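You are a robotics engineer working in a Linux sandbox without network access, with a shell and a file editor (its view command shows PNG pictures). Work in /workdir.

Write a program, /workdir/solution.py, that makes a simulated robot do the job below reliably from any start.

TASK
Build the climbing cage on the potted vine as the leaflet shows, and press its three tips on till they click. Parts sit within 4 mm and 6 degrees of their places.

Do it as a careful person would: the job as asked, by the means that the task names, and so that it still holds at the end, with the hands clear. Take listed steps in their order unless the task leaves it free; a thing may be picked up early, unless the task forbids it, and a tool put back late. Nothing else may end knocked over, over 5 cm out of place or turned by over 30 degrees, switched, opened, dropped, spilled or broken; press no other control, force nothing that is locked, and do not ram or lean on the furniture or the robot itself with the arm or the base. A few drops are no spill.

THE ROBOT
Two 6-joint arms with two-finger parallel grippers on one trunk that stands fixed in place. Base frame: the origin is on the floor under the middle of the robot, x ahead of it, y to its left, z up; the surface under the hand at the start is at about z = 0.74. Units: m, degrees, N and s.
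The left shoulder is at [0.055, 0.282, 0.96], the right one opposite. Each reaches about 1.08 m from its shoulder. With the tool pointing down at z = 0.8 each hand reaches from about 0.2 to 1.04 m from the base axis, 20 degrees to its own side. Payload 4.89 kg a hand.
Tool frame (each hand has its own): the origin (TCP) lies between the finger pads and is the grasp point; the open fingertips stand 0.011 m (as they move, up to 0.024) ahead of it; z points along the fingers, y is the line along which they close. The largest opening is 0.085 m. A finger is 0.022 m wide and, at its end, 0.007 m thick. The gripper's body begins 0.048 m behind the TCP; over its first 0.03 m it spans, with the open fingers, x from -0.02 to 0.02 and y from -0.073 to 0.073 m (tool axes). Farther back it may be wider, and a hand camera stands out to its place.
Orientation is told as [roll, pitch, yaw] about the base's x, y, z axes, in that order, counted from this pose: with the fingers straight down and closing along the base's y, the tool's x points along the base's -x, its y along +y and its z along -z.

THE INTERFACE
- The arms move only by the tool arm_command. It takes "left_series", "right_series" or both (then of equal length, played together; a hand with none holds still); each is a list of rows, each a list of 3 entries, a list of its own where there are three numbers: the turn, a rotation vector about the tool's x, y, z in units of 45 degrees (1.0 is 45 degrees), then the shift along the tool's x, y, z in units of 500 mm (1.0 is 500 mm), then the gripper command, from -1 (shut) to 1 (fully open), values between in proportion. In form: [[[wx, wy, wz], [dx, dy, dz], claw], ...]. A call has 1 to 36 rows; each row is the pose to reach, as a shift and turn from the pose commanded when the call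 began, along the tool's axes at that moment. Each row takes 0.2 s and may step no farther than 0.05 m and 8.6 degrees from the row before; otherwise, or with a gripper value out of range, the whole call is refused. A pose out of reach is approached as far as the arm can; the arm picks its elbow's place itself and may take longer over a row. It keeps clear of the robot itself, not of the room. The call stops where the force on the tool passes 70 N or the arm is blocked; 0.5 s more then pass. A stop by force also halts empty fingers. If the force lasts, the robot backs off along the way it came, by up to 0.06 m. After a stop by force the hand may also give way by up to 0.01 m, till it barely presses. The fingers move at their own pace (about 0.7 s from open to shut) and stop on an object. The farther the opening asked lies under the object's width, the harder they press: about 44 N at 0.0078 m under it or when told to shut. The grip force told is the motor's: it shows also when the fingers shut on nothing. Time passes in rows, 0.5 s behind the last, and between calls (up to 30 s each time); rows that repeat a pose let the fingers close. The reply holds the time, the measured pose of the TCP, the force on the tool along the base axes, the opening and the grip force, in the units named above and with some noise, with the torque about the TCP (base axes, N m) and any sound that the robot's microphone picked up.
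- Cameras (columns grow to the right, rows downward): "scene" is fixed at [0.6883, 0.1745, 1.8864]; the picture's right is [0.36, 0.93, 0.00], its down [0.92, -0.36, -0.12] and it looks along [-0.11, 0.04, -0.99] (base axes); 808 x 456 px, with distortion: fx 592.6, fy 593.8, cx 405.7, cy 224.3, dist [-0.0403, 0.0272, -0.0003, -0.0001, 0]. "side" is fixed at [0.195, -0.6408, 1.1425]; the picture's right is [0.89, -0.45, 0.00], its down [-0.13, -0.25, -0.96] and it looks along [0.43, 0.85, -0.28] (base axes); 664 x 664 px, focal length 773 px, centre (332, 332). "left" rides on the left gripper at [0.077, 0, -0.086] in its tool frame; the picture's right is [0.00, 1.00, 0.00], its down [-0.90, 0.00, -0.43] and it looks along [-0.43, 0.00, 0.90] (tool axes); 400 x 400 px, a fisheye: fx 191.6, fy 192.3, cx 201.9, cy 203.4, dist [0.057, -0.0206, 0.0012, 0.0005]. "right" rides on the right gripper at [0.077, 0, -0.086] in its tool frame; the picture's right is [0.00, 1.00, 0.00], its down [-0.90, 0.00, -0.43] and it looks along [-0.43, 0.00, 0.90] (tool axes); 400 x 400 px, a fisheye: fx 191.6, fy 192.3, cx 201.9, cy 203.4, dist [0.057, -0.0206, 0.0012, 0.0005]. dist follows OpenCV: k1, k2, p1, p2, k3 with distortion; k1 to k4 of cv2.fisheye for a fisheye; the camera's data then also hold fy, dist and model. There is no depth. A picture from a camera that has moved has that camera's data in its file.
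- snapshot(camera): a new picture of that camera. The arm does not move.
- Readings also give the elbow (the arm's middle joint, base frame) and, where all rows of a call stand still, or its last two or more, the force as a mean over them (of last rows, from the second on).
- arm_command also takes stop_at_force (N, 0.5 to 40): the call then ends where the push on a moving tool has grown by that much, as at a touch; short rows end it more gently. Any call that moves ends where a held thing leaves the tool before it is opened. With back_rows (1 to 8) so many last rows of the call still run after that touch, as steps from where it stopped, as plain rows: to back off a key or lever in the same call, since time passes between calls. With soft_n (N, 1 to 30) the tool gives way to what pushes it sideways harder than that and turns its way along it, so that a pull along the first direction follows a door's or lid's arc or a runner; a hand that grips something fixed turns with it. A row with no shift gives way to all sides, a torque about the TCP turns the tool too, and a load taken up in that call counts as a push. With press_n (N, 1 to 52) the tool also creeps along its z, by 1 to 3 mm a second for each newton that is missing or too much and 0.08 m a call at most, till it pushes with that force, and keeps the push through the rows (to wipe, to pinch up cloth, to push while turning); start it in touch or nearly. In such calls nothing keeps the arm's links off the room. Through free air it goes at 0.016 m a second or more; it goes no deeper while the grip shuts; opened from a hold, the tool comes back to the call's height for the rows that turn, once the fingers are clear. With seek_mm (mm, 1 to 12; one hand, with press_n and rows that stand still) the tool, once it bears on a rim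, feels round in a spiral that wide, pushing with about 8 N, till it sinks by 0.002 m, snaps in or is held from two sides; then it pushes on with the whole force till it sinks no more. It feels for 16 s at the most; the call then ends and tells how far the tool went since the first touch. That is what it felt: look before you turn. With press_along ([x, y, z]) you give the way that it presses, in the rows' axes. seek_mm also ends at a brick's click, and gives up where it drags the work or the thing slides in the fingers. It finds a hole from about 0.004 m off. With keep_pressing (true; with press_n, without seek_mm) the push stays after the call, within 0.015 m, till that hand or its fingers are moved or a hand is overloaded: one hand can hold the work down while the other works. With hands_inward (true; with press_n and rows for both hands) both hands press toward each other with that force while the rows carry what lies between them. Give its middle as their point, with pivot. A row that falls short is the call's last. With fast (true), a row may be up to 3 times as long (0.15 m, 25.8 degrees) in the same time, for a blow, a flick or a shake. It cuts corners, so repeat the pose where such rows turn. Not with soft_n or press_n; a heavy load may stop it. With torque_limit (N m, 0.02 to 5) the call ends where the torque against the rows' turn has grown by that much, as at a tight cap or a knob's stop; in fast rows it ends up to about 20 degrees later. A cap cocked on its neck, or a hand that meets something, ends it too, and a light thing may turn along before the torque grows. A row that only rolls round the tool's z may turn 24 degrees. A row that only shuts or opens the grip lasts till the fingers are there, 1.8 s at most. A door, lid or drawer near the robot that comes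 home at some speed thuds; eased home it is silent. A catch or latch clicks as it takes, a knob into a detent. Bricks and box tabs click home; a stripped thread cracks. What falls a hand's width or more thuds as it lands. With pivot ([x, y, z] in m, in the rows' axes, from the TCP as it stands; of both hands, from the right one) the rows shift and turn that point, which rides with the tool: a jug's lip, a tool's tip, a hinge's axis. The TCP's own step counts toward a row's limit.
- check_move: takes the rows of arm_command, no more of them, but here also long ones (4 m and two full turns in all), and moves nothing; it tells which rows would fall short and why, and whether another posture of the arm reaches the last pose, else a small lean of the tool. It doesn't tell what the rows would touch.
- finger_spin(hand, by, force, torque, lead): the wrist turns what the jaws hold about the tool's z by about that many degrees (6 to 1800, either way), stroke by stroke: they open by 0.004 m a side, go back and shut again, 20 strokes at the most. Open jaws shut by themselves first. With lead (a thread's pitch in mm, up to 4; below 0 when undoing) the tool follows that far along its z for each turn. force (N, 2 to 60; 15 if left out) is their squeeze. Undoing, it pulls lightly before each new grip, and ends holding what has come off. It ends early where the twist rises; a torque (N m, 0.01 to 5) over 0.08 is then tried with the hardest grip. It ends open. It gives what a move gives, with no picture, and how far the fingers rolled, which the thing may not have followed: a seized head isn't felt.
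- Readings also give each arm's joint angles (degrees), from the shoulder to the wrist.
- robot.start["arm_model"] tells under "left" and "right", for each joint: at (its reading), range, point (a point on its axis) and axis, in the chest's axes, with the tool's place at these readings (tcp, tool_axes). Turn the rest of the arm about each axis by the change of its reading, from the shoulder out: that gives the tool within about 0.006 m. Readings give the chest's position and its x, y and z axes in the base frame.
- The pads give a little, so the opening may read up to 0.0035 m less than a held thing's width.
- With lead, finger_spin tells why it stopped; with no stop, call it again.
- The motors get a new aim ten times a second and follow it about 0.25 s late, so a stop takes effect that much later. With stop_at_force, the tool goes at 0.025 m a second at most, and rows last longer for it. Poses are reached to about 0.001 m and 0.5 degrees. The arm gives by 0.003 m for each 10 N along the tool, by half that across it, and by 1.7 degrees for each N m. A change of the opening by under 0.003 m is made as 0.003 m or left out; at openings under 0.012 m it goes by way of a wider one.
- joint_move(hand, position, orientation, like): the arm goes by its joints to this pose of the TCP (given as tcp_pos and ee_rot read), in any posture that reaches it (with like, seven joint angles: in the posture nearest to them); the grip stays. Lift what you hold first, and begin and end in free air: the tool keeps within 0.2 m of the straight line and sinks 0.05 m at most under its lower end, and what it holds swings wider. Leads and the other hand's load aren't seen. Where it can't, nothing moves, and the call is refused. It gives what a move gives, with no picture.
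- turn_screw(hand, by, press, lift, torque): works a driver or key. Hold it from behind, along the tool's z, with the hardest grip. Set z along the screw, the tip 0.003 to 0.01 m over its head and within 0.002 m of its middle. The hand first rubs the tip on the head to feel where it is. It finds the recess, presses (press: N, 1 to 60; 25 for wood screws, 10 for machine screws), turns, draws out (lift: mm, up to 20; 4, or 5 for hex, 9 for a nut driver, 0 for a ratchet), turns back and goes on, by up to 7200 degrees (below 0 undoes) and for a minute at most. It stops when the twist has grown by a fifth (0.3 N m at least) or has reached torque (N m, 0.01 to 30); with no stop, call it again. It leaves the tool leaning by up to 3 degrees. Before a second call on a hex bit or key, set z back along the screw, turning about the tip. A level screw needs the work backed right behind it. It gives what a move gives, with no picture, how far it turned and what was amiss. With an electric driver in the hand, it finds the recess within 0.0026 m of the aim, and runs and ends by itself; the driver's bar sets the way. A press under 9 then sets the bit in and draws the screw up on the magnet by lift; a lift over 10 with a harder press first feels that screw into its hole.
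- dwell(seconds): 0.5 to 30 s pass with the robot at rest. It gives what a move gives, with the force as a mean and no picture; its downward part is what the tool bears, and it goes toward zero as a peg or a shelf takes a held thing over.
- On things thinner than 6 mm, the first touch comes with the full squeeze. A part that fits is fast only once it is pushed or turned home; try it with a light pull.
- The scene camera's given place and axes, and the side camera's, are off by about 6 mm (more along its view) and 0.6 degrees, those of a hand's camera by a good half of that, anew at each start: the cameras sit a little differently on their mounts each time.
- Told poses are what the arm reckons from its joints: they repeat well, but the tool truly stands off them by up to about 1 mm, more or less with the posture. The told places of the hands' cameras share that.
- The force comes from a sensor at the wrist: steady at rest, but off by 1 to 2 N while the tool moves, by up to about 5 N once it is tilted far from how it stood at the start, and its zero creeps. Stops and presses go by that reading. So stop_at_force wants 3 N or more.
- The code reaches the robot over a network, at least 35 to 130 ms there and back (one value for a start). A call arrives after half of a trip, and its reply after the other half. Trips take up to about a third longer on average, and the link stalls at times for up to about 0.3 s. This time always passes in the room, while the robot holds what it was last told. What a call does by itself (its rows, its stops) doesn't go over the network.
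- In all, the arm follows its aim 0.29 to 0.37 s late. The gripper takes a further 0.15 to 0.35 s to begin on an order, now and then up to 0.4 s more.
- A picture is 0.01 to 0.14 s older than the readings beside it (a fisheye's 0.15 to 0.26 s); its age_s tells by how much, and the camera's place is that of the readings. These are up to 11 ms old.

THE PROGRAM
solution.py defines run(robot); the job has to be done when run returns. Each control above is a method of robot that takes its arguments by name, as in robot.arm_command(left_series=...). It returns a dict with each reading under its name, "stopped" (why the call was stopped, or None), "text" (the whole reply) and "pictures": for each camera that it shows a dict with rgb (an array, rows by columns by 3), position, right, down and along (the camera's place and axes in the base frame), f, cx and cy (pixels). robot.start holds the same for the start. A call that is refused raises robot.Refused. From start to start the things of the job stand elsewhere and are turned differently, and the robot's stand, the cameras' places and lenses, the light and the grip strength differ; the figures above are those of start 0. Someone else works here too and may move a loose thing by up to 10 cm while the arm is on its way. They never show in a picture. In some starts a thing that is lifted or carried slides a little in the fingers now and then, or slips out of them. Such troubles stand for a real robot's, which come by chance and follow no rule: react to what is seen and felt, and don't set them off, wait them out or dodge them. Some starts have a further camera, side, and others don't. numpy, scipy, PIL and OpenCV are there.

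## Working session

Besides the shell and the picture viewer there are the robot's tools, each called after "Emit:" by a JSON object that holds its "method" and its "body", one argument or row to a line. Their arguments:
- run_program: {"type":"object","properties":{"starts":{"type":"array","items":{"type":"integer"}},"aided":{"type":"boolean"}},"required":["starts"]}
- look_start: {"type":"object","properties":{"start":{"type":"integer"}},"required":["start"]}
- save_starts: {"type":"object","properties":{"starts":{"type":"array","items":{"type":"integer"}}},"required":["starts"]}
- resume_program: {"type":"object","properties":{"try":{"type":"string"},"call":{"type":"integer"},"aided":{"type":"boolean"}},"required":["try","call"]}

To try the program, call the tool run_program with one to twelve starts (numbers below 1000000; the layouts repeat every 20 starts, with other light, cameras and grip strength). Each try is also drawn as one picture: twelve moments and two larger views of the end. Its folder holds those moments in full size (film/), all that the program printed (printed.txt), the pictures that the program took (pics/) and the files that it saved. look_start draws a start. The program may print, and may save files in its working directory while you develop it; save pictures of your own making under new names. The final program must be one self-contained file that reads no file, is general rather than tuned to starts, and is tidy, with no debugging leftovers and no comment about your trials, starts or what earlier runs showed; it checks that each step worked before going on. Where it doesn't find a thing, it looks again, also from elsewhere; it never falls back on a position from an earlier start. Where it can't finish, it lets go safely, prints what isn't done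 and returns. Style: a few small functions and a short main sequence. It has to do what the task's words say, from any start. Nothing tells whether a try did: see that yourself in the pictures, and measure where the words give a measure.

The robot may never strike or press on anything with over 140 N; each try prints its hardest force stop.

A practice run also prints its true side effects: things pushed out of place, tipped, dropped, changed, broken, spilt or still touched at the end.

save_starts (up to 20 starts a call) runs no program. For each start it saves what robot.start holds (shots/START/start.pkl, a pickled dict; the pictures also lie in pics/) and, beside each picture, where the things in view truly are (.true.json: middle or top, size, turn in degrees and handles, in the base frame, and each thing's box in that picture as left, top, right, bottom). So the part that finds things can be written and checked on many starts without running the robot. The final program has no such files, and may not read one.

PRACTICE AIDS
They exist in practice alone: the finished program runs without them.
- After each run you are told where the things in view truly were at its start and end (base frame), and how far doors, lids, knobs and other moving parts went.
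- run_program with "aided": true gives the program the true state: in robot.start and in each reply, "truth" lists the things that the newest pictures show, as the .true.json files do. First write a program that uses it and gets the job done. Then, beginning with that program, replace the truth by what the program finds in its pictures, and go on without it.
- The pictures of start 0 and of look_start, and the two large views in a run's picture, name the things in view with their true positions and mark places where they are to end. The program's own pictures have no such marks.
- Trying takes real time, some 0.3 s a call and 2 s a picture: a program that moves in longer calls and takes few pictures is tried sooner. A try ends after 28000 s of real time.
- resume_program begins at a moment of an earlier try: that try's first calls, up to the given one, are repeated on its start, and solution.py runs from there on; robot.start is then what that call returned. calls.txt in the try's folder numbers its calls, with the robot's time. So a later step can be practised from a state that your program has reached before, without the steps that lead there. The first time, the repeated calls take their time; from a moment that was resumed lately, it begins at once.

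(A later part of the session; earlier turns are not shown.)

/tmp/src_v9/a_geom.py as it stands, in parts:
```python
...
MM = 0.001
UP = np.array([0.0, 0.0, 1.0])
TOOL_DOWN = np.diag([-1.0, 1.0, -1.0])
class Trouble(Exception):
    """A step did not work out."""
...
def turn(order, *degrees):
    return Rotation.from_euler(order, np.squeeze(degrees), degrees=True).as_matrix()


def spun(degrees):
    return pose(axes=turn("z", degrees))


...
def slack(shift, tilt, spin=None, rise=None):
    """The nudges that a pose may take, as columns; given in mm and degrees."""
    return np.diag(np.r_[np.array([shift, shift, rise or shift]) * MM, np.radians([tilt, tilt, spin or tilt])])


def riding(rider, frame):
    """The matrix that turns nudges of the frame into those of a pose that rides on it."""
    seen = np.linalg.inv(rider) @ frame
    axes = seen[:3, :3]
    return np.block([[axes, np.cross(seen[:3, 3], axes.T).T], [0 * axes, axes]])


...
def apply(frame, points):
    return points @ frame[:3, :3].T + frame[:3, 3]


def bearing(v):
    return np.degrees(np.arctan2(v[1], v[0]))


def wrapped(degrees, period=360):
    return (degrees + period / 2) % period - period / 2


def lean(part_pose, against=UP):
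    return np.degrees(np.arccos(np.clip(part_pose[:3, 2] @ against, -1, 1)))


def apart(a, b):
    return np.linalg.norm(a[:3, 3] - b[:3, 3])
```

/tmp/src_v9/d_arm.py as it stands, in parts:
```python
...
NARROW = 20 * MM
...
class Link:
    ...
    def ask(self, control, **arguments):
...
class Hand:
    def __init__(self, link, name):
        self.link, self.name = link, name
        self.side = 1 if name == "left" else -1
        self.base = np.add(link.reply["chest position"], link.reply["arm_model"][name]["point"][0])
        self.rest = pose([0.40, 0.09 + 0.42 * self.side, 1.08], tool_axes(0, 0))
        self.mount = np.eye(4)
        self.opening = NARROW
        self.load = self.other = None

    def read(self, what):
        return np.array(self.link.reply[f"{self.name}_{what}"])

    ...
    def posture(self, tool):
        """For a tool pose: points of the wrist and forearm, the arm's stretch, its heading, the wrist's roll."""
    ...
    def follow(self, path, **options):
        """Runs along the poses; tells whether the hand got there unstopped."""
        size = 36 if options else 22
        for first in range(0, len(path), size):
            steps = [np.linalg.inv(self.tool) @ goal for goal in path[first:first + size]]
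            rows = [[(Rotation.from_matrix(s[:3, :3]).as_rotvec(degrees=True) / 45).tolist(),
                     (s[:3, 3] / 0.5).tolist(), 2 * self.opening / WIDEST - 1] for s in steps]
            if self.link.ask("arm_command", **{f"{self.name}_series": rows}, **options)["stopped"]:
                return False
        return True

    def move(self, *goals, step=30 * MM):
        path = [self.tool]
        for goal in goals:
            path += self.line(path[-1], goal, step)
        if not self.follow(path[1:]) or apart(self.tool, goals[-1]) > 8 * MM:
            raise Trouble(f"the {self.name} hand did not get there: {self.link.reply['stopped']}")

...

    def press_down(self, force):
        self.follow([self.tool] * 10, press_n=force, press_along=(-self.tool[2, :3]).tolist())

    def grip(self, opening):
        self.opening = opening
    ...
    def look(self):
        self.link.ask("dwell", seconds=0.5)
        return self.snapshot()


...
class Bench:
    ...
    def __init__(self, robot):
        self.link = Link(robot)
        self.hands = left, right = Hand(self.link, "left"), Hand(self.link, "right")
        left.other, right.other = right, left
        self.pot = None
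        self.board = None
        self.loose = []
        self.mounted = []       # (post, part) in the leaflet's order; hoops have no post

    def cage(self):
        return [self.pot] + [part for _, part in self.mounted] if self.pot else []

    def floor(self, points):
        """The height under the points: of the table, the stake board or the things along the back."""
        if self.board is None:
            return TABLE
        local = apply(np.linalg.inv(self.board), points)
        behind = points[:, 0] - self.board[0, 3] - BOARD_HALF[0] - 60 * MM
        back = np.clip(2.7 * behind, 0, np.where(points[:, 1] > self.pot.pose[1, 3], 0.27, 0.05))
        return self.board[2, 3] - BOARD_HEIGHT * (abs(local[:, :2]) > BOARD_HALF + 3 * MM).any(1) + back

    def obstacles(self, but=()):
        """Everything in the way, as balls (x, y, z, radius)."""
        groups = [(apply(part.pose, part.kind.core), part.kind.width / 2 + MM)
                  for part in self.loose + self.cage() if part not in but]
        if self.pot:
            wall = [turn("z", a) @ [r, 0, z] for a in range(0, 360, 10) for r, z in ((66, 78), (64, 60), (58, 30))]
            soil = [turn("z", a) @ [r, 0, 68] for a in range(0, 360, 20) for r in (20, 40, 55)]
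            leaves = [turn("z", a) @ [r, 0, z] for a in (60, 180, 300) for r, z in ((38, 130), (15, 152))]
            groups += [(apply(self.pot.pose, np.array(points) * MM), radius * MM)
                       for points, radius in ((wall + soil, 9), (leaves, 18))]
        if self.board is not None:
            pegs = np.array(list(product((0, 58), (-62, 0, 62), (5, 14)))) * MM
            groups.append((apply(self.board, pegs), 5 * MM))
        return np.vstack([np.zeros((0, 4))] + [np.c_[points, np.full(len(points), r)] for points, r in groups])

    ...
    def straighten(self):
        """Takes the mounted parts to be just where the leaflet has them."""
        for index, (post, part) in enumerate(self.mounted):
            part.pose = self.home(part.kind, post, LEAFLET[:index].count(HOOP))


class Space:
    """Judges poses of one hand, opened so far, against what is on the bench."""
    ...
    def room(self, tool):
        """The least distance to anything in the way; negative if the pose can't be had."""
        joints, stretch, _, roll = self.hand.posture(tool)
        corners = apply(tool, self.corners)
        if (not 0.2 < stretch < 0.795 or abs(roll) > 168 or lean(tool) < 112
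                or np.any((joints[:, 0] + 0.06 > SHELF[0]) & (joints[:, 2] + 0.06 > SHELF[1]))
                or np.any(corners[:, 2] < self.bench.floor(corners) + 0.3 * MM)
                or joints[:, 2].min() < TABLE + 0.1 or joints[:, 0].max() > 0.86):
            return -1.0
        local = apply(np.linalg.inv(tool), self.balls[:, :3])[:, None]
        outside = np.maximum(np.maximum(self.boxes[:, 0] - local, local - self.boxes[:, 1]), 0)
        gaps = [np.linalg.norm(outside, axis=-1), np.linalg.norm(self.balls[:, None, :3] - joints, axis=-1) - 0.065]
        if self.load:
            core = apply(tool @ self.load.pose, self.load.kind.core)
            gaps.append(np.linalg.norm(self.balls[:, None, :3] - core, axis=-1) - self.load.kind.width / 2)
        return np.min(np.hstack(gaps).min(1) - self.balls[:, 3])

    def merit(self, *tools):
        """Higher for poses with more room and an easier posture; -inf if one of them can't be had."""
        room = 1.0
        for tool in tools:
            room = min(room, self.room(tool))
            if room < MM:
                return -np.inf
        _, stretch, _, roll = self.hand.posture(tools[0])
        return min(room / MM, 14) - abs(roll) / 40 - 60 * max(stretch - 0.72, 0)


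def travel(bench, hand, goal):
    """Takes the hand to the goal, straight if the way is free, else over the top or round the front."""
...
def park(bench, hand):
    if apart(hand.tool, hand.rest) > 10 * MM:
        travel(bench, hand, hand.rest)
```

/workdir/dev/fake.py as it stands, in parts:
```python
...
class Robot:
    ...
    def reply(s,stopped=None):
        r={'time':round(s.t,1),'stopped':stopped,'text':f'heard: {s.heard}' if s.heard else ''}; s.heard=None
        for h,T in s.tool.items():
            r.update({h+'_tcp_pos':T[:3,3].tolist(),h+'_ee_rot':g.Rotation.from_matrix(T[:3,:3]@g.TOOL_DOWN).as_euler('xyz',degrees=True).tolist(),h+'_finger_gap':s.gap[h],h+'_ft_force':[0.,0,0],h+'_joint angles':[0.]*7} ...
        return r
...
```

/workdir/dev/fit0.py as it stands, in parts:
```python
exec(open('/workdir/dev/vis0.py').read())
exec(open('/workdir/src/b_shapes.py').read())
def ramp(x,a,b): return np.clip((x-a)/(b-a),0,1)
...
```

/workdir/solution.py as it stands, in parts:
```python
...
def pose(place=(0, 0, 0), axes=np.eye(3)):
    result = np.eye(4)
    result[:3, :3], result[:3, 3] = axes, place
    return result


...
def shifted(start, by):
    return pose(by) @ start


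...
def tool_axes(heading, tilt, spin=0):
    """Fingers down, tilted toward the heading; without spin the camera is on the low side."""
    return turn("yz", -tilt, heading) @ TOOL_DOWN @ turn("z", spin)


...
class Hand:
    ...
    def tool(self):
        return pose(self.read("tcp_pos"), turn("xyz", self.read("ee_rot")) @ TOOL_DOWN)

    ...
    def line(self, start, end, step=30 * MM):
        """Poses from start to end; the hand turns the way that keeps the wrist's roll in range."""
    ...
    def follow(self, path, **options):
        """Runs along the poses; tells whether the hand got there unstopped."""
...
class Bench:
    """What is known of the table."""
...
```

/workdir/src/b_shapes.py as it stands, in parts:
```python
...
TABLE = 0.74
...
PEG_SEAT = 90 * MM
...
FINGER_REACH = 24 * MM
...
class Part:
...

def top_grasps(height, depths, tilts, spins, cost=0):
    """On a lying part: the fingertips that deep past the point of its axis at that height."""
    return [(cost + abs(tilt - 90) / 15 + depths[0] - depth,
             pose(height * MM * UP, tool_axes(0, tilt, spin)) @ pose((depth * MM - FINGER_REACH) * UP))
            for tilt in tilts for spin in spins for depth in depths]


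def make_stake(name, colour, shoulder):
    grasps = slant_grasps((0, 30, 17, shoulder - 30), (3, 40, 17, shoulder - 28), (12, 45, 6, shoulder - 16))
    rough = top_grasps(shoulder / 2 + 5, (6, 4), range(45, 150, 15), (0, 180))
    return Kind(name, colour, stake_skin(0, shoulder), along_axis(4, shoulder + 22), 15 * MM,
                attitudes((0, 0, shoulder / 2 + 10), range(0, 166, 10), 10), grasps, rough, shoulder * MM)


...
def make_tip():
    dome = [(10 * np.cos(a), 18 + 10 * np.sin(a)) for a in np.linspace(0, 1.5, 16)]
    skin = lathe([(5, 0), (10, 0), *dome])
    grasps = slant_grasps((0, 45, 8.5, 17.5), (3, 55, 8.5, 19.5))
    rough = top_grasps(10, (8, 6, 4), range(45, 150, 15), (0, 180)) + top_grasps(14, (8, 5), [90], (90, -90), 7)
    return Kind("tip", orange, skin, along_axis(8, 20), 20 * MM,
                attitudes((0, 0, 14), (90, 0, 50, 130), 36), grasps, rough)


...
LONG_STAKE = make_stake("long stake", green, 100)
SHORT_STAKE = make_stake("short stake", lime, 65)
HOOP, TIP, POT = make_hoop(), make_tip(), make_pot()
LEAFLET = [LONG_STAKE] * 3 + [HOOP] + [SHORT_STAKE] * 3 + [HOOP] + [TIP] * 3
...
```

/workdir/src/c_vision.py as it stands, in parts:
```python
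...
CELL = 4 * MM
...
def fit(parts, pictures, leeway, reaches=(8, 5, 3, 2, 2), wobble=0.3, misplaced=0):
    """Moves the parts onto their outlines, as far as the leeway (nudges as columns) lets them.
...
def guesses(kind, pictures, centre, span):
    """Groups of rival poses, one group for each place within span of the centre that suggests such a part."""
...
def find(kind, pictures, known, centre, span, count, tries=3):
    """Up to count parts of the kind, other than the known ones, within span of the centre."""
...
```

Emit:
{"method": "run_program", "body": {
  "starts": [0],
  "aided": true
}}

```text
start 0: the program crashed; ended at 10 s after 5 calls; force stops 1, the hardest at 80 N; side effects: none; picture: runs/010_start0/film.png
truly, at the start (base frame, m): potted vine middle [0.599, 0.157, 0.825], turned 26.0 degrees; long stake middle [0.648, -0.008, 0.813], turned -90.0 degrees; long stake middle [0.648, -0.07, 0.813], turned -90.0 degrees; long stake middle [0.648, -0.132, 0.813], turned -90.0 degrees; cage hoop middle [0.597, 0.622, 0.755], turned 136.0 degrees; short stake middle [0.59, -0.008, 0.795], turned -90.0 degrees; short stake middle [0.59, -0.07, 0.795], turned -90.0 degrees; short stake middle [0.59, -0.132, 0.795], turned -90.0 degrees; cage hoop middle [0.538, 0.393, 0.755], turned 108.0 degrees; stake tip middle [0.521, -0.039, 0.759], turned -158.0 degrees; stake tip middle [0.494, -0.087, 0.753], turned -96.0 degrees; stake tip middle [0.672, -0.18, 0.75], turned -155.0 degrees; stake board middle [0.59, -0.07, 0.753], turned -90.0 degrees; name plate middle [0.775, 0.39, 1.41], turned -90.0 degrees; tea towel middle [0.806, -0.232, 0.763], its own corners [[0.816, -0.094, 0.741], [0.737, -0.239, 0.741], [0.878, -0.34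, 0.741], [0.884, -0.2, 0.752]], 23% lying open; hoop board middle [0.579, 0.468, 0.744], turned -90.0 degrees
truly, at the end (base frame, m): potted vine middle [0.599, 0.157, 0.825], turned 26.0 degrees; long stake middle [0.648, -0.008, 0.813], turned -90.0 degrees; long stake middle [0.648, -0.07, 0.813], turned -90.0 degrees; long stake middle [0.648, -0.132, 0.813], turned -90.0 degrees; cage hoop middle [0.597, 0.622, 0.755], turned 136.0 degrees; short stake middle [0.59, -0.008, 0.795], turned -90.0 degrees; short stake middle [0.59, -0.07, 0.795], turned -90.0 degrees; short stake middle [0.59, -0.132, 0.795], turned -90.0 degrees; cage hoop middle [0.538, 0.393, 0.755], turned 108.0 degrees; stake tip middle [0.521, -0.039, 0.759], turned -158.0 degrees; stake tip middle [0.494, -0.087, 0.753], turned -96.0 degrees; stake tip middle [0.672, -0.18, 0.75], turned -155.0 degrees; hoop board middle [0.579, 0.468, 0.744], turned -90.0 degrees; stake board middle [0.59, -0.07, 0.753], turned -90.0 degrees
 'cage hoop', 'centre': [0.597, 0.622, 0.755], 'size': [0.124, 0.118, 0.012], 'yaw': 136.0, 'tilt': 0, 'foot_top_z': [0.749, 0.761]}, {'name': 'short stake', 'centre': [0.59, -0.008, 0.795], 'size': [0.016, 0.016, 0.093], 'yaw': -90.0, 'tilt': 0, 'foot_top_z': [0.749, 0.842]}, {'name': 'short stake', 'centre': [0.59, -0.07, 0.795], 'size': [0.016, 0.016, 0.093], 'yaw': -90.0, 'tilt': 0, 'foot_top_z': [0.749, 0.842]}, {'name': 'short stake', 'centre': [0.59, -0.132, 0.795], 'size': [0.016, 0.016, 0.093], 'yaw': -90.0, 'tilt': 0, 'foot_top_z': [0.749, 0.842]}, {'name': 'cage hoop', 'centre': [0.538, 0.393, 0.755], 'size': [0.124, 0.118, 0.012], 'yaw': 108.0, 'tilt': 0, 'foot_top_z': [0.749, 0.761]}, {'name': 'stake tip', 'centre': [0.521, -0.039, 0.759], 'size': [0.021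, 0.02, 0.029], 'yaw': -158.0, 'tilt': 90, 'foot_top_z': [0.749, 0.769]}, {'name': 'stake tip', 'centre': [0.494, -0.087, 0.753], 'size': [0.021, 0.02, 0.029], 'yaw': -96.0, 'tilt': 130, 'foot_top_z': [0.735, 0.77]}, {'name': 'stake tip', 'centre': [0.672, -0.18, 0.75], 'size': [0.021, 0.02, 0.029], 'yaw': -155.0, 'tilt': 90, 'foot_top_z': [0.736, 0.764]}, {'name': 'stake board', 'centre': [0.59, -0.07, 0.753], 'size': [0.19, 0.17, 0.027], 'yaw': -90.0, 'tilt': 0, 'foot_top_z': [0.74, 0.767]}], 'pictures': {}}
toward other [ 402.7   -3.3 1098.4] | stopped in row 11 (left hand): the force on the tool passed its limit at 80 N (the readings are from after the stop) (hand on the other arm); the commanded pose is now the measured one | ['right hand out of reach, approached as far as the arm can: row 10 (row 10: the arm would meet the other arm; short by 0.005 m and 0.0 degrees)', "right joints allow a turn about the tool's z of: [140.0, -210.0]", 'stops so far: 1, the hardest at 80 N', 'stopped in row 11 (left hand): the force on the tool passed its limit at 80 N (the readings are from after the stop) (hand on the other arm); the commanded pose is now the measured one']
Traceback (most recent call last):
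  File "solution.py", line 745, in run
    l.move(l.rest); say('other gone',r)
    ~~~~~~^^^^^^^^
  File "solution.py", line 584, in move
    raise Trouble(f"the {self.name} hand did not get there: {self.link.reply['stopped']}")
<run_path>.Trouble: the left hand did not get there: None
```

```bash
cd /workdir && cat src/[a-d]_*.py > solution.py && cat >> solution.py <<'E'

def run(robot):
    np.set_printoptions(precision=1,suppress=True)
    b=Bench(robot); l,r=b.hands
    def say(tag,h):
        t=b.link.reply['text']; print(tag,h.tool[:3,3]*1e3,'|',b.link.reply['stopped'],'|',[x[:200] for x in t.split('\n') if not re.match(r'(left_|right_|chest|time|truth)',x)])
    r.follow(r.line(r.tool,pose([.40,-.70,1.10],tool_axes(0,0))))
    path=r.line(r.tool,pose([.40,-1.20,1.10],tool_axes(0,0)),.04)
    steps=[np.linalg.inv(r.tool)@g for g in path]
    rows=[[(Rotation.from_matrix(s[:3,:3]).as_rotvec(degrees=True)/45).tolist(),(s[:3,3]/.5).tolist(),-.5] for s in steps]
    c=robot.check_move(right_series=rows); print({k:str(v)[:500] for k,v in c.items() if not re.match(r'(left_|right_|chest|time|truth)',k)})
    r.follow(path); say('far',r)
    r.follow([shifted(r.tool,[0,.04*k,0]) for k in (1,2,3,4,5)]); say('back 200',r)
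E
```

```text
(no output)
```

Emit:
{"method": "run_program", "body": {
  "starts": [0],
  "aided": true
}}

```text
start 0: the program ran to its end; ended at 11 s after 4 calls; force stops 0; side effects: none; picture: runs/011_start0/film.png
truly, at the start (base frame, m): potted vine middle [0.599, 0.157, 0.825], turned 26.0 degrees; long stake middle [0.648, -0.008, 0.813], turned -90.0 degrees; long stake middle [0.648, -0.07, 0.813], turned -90.0 degrees; long stake middle [0.648, -0.132, 0.813], turned -90.0 degrees; cage hoop middle [0.597, 0.622, 0.755], turned 136.0 degrees; short stake middle [0.59, -0.008, 0.795], turned -90.0 degrees; short stake middle [0.59, -0.07, 0.795], turned -90.0 degrees; short stake middle [0.59, -0.132, 0.795], turned -90.0 degrees; cage hoop middle [0.538, 0.393, 0.755], turned 108.0 degrees; stake tip middle [0.521, -0.039, 0.759], turned -158.0 degrees; stake tip middle [0.494, -0.087, 0.753], turned -96.0 degrees; stake tip middle [0.672, -0.18, 0.75], turned -155.0 degrees; stake board middle [0.59, -0.07, 0.753], turned -90.0 degrees; name plate middle [0.775, 0.39, 1.41], turned -90.0 degrees; tea towel middle [0.806, -0.232, 0.763], its own corners [[0.816, -0.094, 0.741], [0.737, -0.239, 0.741], [0.878, -0.34, 0.741], [0.884, -0.2, 0.752]], 23% lying open; hoop board middle [0.579, 0.468, 0.744], turned -90.0 degrees
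truly, at the end (base frame, m): potted vine middle [0.599, 0.157, 0.825], turned 26.0 degrees; long stake middle [0.648, -0.008, 0.813], turned -90.0 degrees; long stake middle [0.648, -0.07, 0.813], turned -90.0 degrees; long stake middle [0.648, -0.132, 0.813], turned -90.0 degrees; cage hoop middle [0.597, 0.622, 0.755], turned 136.0 degrees; short stake middle [0.59, -0.008, 0.795], turned -90.0 degrees; short stake middle [0.59, -0.07, 0.795], turned -90.0 degrees; short stake middle [0.59, -0.132, 0.795], turned -90.0 degrees; cage hoop middle [0.538, 0.393, 0.755], turned 108.0 degrees; stake tip middle [0.521, -0.039, 0.759], turned -158.0 degrees; stake tip middle [0.494, -0.087, 0.753], turned -96.0 degrees; stake tip middle [0.672, -0.18, 0.75], turned -155.0 degrees; name plate middle [0.775, 0.39, 1.41], turned -90.0 degrees; hoop board middle [0.579, 0.468, 0.744], turned -90.0 degrees
{'stopped': 'None', 'text': 'right hand would fall short: row 13 (row 13: joint 3 at its end (1 is at the shoulder); short by 0.018 m and 0.0 degrees; no clear posture reaches the last pose from here; it does with the tool turned by [-30.0, 0.0, 0.0] degrees about the base axes)', 'right hand would fall short': 'row 13 (row 13: joint 3 at its end (1 is at the shoulder); short by 0.018 m and 0.0 degrees; no clear posture reaches the last pose from here; it does with the tool turned by [-30.0, 0.0, 0.0] degrees about the base axes)', 'pictures': '{}'}
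far [  400.  -1181.6  1101.6] | None | ['right hand out of reach, approached as far as the arm can: row 13 (row 13: joint 3 at its end (1 is at the shoulder); short by 0.018 m and 0.0 degrees)', "right joints allow a turn about the tool's z of: [250.0, -100.0]"]
back 200 [ 399.6 -982.  1100.6] | None | ["right joints allow a turn about the tool's z of: [240.0, -100.0]"]
```

```bash
cd /workdir && python3 - <<'E'
def sub(f,a,b):
    s=open(f).read(); assert s.count(a)==1,(f,a); open(f,'w').write(s.replace(a,b))
f='src/d_arm.py'
sub(f,'''        """Runs along the poses; tells whether the hand got there unstopped."""
        size = 36 if options else 22
        for first in range(0, len(path), size):
            steps = [np.linalg.inv(self.tool) @ goal for goal in path[first:first + size]]
''','''        """Runs along the poses; tells whether the hand got there unstopped."""
        size = 36 if options else 22
        for first in range(0, len(path), size):
            goals = path[first:first + size]
            steps = [np.linalg.inv(self.tool) @ goal for goal in goals]
''')
sub(f,'''            if self.link.ask("arm_command", **{f"{self.name}_series": rows}, **options)["stopped"]:
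                return False''','''            reply = self.link.ask("arm_command", **{f"{self.name}_series": rows}, **options)
            if reply["stopped"] or apart(self.tool, goals[-1]) > 8 * MM:
                return False''')
sub(f,'''        if not self.follow(path[1:]) or apart(self.tool, goals[-1]) > 8 * MM:''','''        if not self.follow(path[1:]):''')
sub(f,'''    def press_down(self, force):
        self.follow([self.tool] * 10, press_n=force, press_along=(-self.tool[2, :3]).tolist())

''','')
sub(f,'''        self.mount = np.eye(4)
''','''        self.mount, self.calibrated = np.eye(4), False
''')
sub(f,'''        self.mounted = []       # (post, part) in the leaflet's order; hoops have no post

    def cage(self):
        return [self.pot] + [part for _, part in self.mounted] if self.pot else []
''','''        self.mounted = []       # (post, part) in the leaflet's order; hoops have no post
        self.lost_at = None     # where a part last went missing

    def cage(self):
        return [self.pot] + [part for _, part in self.mounted] if self.pot else []

    def things(self, but=()):
        return [part for part in self.cage() + self.loose if part not in but]

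    def missing(self, kind):
        """How many parts of the kind are neither mounted nor known to lie somewhere."""
        return LEAFLET.count(kind) - sum(part.kind is kind for part in self.things())

    def free_posts(self, kind):
        return [None] if kind is HOOP else sorted({0, 1, 2} - {p for p, part in self.mounted if part.kind is kind})

    def hands_for(self, place):
        """The hands that may reach the place, first the one on its side of the pot."""
        hands = self.hands if place[1] > self.pot.pose[1, 3] else self.hands[::-1]
        return [hand for hand in hands if hand is hands[0] or np.linalg.norm(place - hand.base) < 0.85]
''')
sub(f,'''        back = np.clip(2.7 * behind, 0, np.where(points[:, 1] > self.pot.pose[1, 3], 0.27, 0.05))
''','''        back = np.clip(2.7 * behind, 0, np.where(points[:, 1] > self.pot.pose[1, 3], 0.27, 0.05))
        for part in self.loose if back.any() else ():
            back *= np.linalg.norm(points[:, :2] - part.pose[:2, 3], axis=1) > 60 * MM
''')
sub(f,'''        groups = [(apply(part.pose, part.kind.core), part.kind.width / 2 + MM)
                  for part in self.loose + self.cage() if part not in but]
''','''        groups = [(apply(part.pose, part.kind.core), part.kind.width / 2 + MM) for part in self.things(but)]
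''')
sub(f,"((38, 130), (15, 152))]","((36, 130), (15, 152))]")
sub(f,"(leaves, 18))]","(leaves, 15))]")
sub(f,'''        joints, stretch, _, roll = self.hand.posture(tool)
        corners = apply(tool, self.corners)
        if (not 0.2 < stretch < 0.795 or abs(roll) > 168 or lean(tool) < 112
''','''        if lean(tool) < 112:
            return -1.0
        joints, stretch, _, roll = self.hand.posture(tool)
        corners = apply(tool, self.corners)
        if (not 0.2 < stretch < 0.795 or abs(roll) > 168
''')
sub(f,'''        _, stretch, _, roll = self.hand.posture(tools[0])
        return min(room / MM, 14) - abs(roll) / 40 - 60 * max(stretch - 0.72, 0)''','''        _, stretch, heading, roll = self.hand.posture(tools[0])
        backward = max(-turn("z", heading)[:, 0] @ tools[0][:3, 2], 0)
        return 14 * np.tanh(room / (12 * MM)) - (roll / 60) ** 2 - 6 * backward - 60 * max(stretch - 0.72, 0)''')
sub('src/b_shapes.py','''def top_grasps(height, depths, tilts, spins, cost=0):
    """On a lying part: the fingertips that deep past the point of its axis at that height."""
    return [(cost + abs(tilt - 90) / 15 + depths[0] - depth,
             pose(height * MM * UP, tool_axes(0, tilt, spin)) @ pose((depth * MM - FINGER_REACH) * UP))
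            for tilt in tilts for spin in spins for depth in depths]
''','''def top_grasps(heights, depths, tilts, spins, cost=0):
    """On a lying part: the fingertips that deep past the point of its axis at that height."""
    return [(cost + abs(heading) / 10 + abs(tilt - 90) / 15 + abs(height - heights[0]) / 6 + 1.5 * (depths[0] - depth),
             pose(height * MM * UP, tool_axes(heading, tilt, spin)) @ pose((depth * MM - FINGER_REACH) * UP))
            for heading, tilt, spin, depth, height in product((0, -18, 18, -40, 40), tilts, spins, depths, heights)]
''')
sub('src/b_shapes.py',"top_grasps(shoulder / 2 + 5, (6, 4), range(45, 150, 15), (0, 180))","top_grasps((shoulder / 2, 14, shoulder - 12), (6, 3), range(30, 151, 20), (0, 180))")
sub('src/b_shapes.py',"top_grasps(10, (8, 6, 4), range(45, 150, 15), (0, 180)) + top_grasps(14, (8, 5), [90], (90, -90), 7)","top_grasps([10], (8, 5, 2.5), range(30, 151, 20), (0, 180)) + top_grasps([14], (8, 5), [90], (90, -90), 7)")
E
cat > src/e_look.py <<'E'


# ---------------------------------------------------------------- looking round

CAMERA_PLACE = np.array([0.077, 0, -0.086])
CLEAR_SIGHT = np.array([-0.15, 0, 0.99])    # from the camera, well clear of the fingers
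SIGHTS = [(-40, 25), (40, 25), (0, 0), (-85, 15), (85, 15), (0, 50)]
WIDE_REACHES = (12, 8, 6, 4, 3, 2, 2)


def sighting(target, heading, tilt, distance):
    """The tool pose from which the camera has the target in clear sight."""
    axes = tool_axes(heading, tilt)
    return pose(target - axes @ (distance * CLEAR_SIGHT + CAMERA_PLACE), axes)


def views(bench, hand, target, sights, distance):
    """Takes pictures of the target, one by one, from each sight (turn from the arm's heading, tilt) that is free."""
    park(bench, hand.other)
    space, heading = Space(bench, hand, NARROW, load=hand.load), hand.posture(pose(target, TOOL_DOWN))[2]
    for swing, tilt in sights:
        tools = (sighting(target, heading + swing, tilt, d) for d in distance + np.arange(0, 0.2, 0.02))
        tool = next((tool for tool in tools if space.room(tool) > 20 * MM and tool[2, 3] > TABLE + 0.07), None)
        if tool is not None:
            travel(bench, hand, tool)
            yield hand.look()


def in_fingers(part):
    """The nudges that a held part may take: it can slide and swing between the pads."""
    between_pads = np.diag([3 * MM, 0.5 * MM, 3 * MM, *np.radians([0.7, 4, 0.7])])
    return riding(part.pose, pose(15 * MM * UP)) @ between_pads


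def measure(bench, pictures, part=None, reaches=(6, 4, 3, 2, 2)):
    """Sees where the cage and a further part are, to each other above all; tells whether the cage is there."""
    bench.straighten()
    cage = bench.cage()
    whole = np.vstack([riding(piece.pose, bench.pot.pose) @ slack(2, 0.01, 2, 0.5) for piece in cage])
    leeway = np.c_[whole, block_diag(np.zeros((6, 6)), *[slack(0.4, 0.5, 1, 0.5)] * len(bench.mounted))]
    if part:
        leeway = block_diag(leeway, in_fingers(part) if part.holder else slack(1, 1, 1, 4))
    fit(cage + [part] * bool(part), pictures, leeway, reaches, wobble=1)
    return np.median([piece.match for piece in cage]) > 0.35


def spot_pot(bench, pictures, centre, span):
    """Finds the pot, with what is mounted on it, within span of the centre."""
    former, found = bench.pot, []
    spin = bearing(former.pose[:, 0]) if former else 0
    rivals = islice(guesses(POT, pictures, [*centre[:2], TABLE + PEG_SEAT], [span, span, CELL]), 4)
    for guess in [group[0] for group in rivals] + ([former.pose] if former else []):
        bench.pot = Part(POT, pose([*guess[:2, 3], TABLE]) @ spun(spin + wrapped(bearing(guess[:, 0]) - spin, 120)))
        if measure(bench, pictures, reaches=(7, 5, 3, 3, 2, 2)):
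            found.append((sum(part.evidence for part in bench.cage()), bench.pot))
    bench.pot = max(found, key=lambda entry: entry[0], default=(0, former))[1]
    bench.straighten()
    return bool(found)


def locate_pot(bench):
    """Finds the pot from high up, then from close by."""
    hands, pictures = [hand for hand in bench.hands[::-1] if not hand.load], []
    for ahead in (0.52, 0.42):
        for hand in hands:
            park(bench, hand.other)
            for across in (0.17, 0.02):
                travel(bench, hand, pose([ahead, 0.16 + hand.side * across, 1.11], tool_axes(0, 0)))
                pictures.append(hand.look())
        if spot_pot(bench, pictures, (0.56, 0.17), 0.3):
            return check_pot(bench, hands[-1])
    raise Trouble("the potted vine is not to be seen")


def check_pot(bench, hand):
    middle = np.mean([part.middle for part in bench.cage()], 0)
    pictures = list(islice(views(bench, hand, middle, SIGHTS, 0.19), 3))
    if not spot_pot(bench, pictures, middle, 0.12):
        raise Trouble("the potted vine is not where it was")


def survey(bench, hand):
    """Pictures of the hand's side of the table."""
    targets = [np.array([0.62, bench.pot.pose[1, 3] + hand.side * across, TABLE]) for across in (0.12, 0.27, 0.40)]
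    return [picture for target, sight in zip(targets, ((-35 * hand.side, 20), (0, 0), (35 * hand.side, 20)))
            for picture in views(bench, hand, target, [sight], 0.30)]


def take_stock(bench, hand, pictures, kinds):
    """Finds the loose parts of these kinds anew, on the hand's side of the pot."""
    bench.loose = [part for part in bench.loose if part.kind not in kinds]
    centre, span = (0.56, bench.pot.pose[1, 3] + 0.31 * hand.side, TABLE + 0.04), (0.3, 0.3, 0.036)
    for kind in filter(bench.missing, kinds):
        found = find(kind, pictures, bench.things(), centre, span, bench.missing(kind))
        bench.loose += [part for part in found if part.match > 0.65 or not hand.calibrated]


def calibrate(bench, hand, kind):
    """Finds how the camera sits on the hand by looking at the same parts from several sides."""
    marks = [part for part in bench.loose if part.kind is kind]
    marks = [part for part in marks if apart(part.pose, marks[0].pose) < 0.14]
    if not marks:
        raise Trouble(f"no {kind.name} is to be seen")
    sights = [(-70, 15), (-20, 45), (0, -10), (30, 45), (80, 15)]
    pictures = list(views(bench, hand, np.mean([part.middle for part in marks], 0), sights, 0.2))
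    error = fit(marks, pictures, block_diag(*[slack(10, 5)] * len(marks)), WIDE_REACHES, wobble=0.1, misplaced=5)
    if len(pictures) < 3 or min(part.match for part in marks) < 0.7:
        raise Trouble(f"the {hand.name} camera's views don't agree")
    hand.mount, hand.calibrated = hand.mount @ error, True
    return pictures


def locate_board(bench):
    """The stake board lies under the row of short stakes."""
    feet = sorted((p.pose[:3, 3] for p in bench.loose if p.kind is SHORT_STAKE and lean(p.pose) < 8), key=lambda f: f[1])
    if len(feet) == 3 and abs(np.linalg.norm(feet[2] - feet[0]) - 2 * PEG_PITCH) < 6 * MM:
        bench.board = pose(np.mean(feet, 0)) @ spun(bearing(feet[2] - feet[0]) - 90)
    if bench.board is None:
        raise Trouble("the stake board is not to be made out")


def locate_parts(bench):
    for hand, kinds in zip(bench.hands, ([HOOP], [SHORT_STAKE, LONG_STAKE, TIP])):
        pictures = survey(bench, hand)
        if not hand.calibrated:
            take_stock(bench, hand, pictures, kinds[:2])
            pictures += calibrate(bench, hand, kinds[0])
        take_stock(bench, hand, pictures, kinds)
    locate_board(bench)


def inspect(bench, hand, part):
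    """Looks at a loose part from close by to get its exact pose; tells whether it is there."""
    pictures = []
    for picture in views(bench, hand, part.middle, SIGHTS, 0.17):
        pictures.append(picture)
        if len(pictures) in (2, 3, 5):
            found = find(part.kind, pictures, bench.things([part]), part.kind.anchor(part.pose), [0.03] * 3, 1, 16)
            if found and found[0].match > 0.7:
                part.pose, part.match = found[0].pose, found[0].match
                return True
    bench.lost_at = part.middle
    bench.loose.remove(part)
    return False


def search(bench, kind):
    """Looks the cage and the table over, from where a part went missing outward, till it finds one of the kind."""
    regions = [(np.array([x, y, TABLE + 0.04]), (0.15, 0.15, 0.04))
               for x in (0.33, 0.55, 0.77) for y in np.arange(-0.32, 0.8, 0.22)]
    regions += [(bench.pot.pose[:3, 3] + height * UP, (0.1, 0.1, 0.07)) for height in (0.12, 0.25)]
    start = bench.board[:3, 3] if bench.lost_at is None else bench.lost_at
    for centre, span in sorted(regions, key=lambda region: np.linalg.norm((region[0] - start)[:2])):
        hand = bench.hands_for(centre)[0]
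        pictures = list(islice(views(bench, hand, centre, SIGHTS, 0.23), 3))
        for part in find(kind, pictures, bench.things(), centre, span, 1, 6) if pictures else ():
            bench.loose.append(part)
            if inspect(bench, bench.hands_for(part.middle)[0], part):
                return
    raise Impasse(f"a {kind.name} is nowhere to be found")


def watch(bench, hand, target, choice=0):
    """Brings the hand to where its camera sees the target from beside the other hand's."""
    space = Space(bench, hand, NARROW)
    balls = bench.obstacles()
    balls = balls[np.linalg.norm(balls[:, :3] - target, axis=1) > 30 * MM]
    across = bearing(target - apply(hand.other.tool, CAMERA_PLACE))

    def worth(view):
        heading, tilt, distance = view
        tool = sighting(target, *view)
        sight = np.linspace(target, apply(tool, CAMERA_PLACE), 20)
        free = np.min(np.linalg.norm(sight[:, None] - balls[:, :3], axis=-1) - balls[:, 3], initial=10 * MM)
        askew = abs(abs(wrapped(heading - across)) - 100)
        return (space.merit(tool) - 100 * (space.room(tool) < 30 * MM) + 0.4 * free / MM
                - askew / 8 - distance / 0.02 - abs(tilt - 50) / 15)

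    ranked = sorted(product(-hand.side * np.arange(-30, 106, 15), (30, 45, 58), (0.19, 0.22, 0.26)), key=worth)[::-1]
    travel(bench, hand, sighting(target, *ranked[4 * choice]))
E
```

```text
(no output)
```

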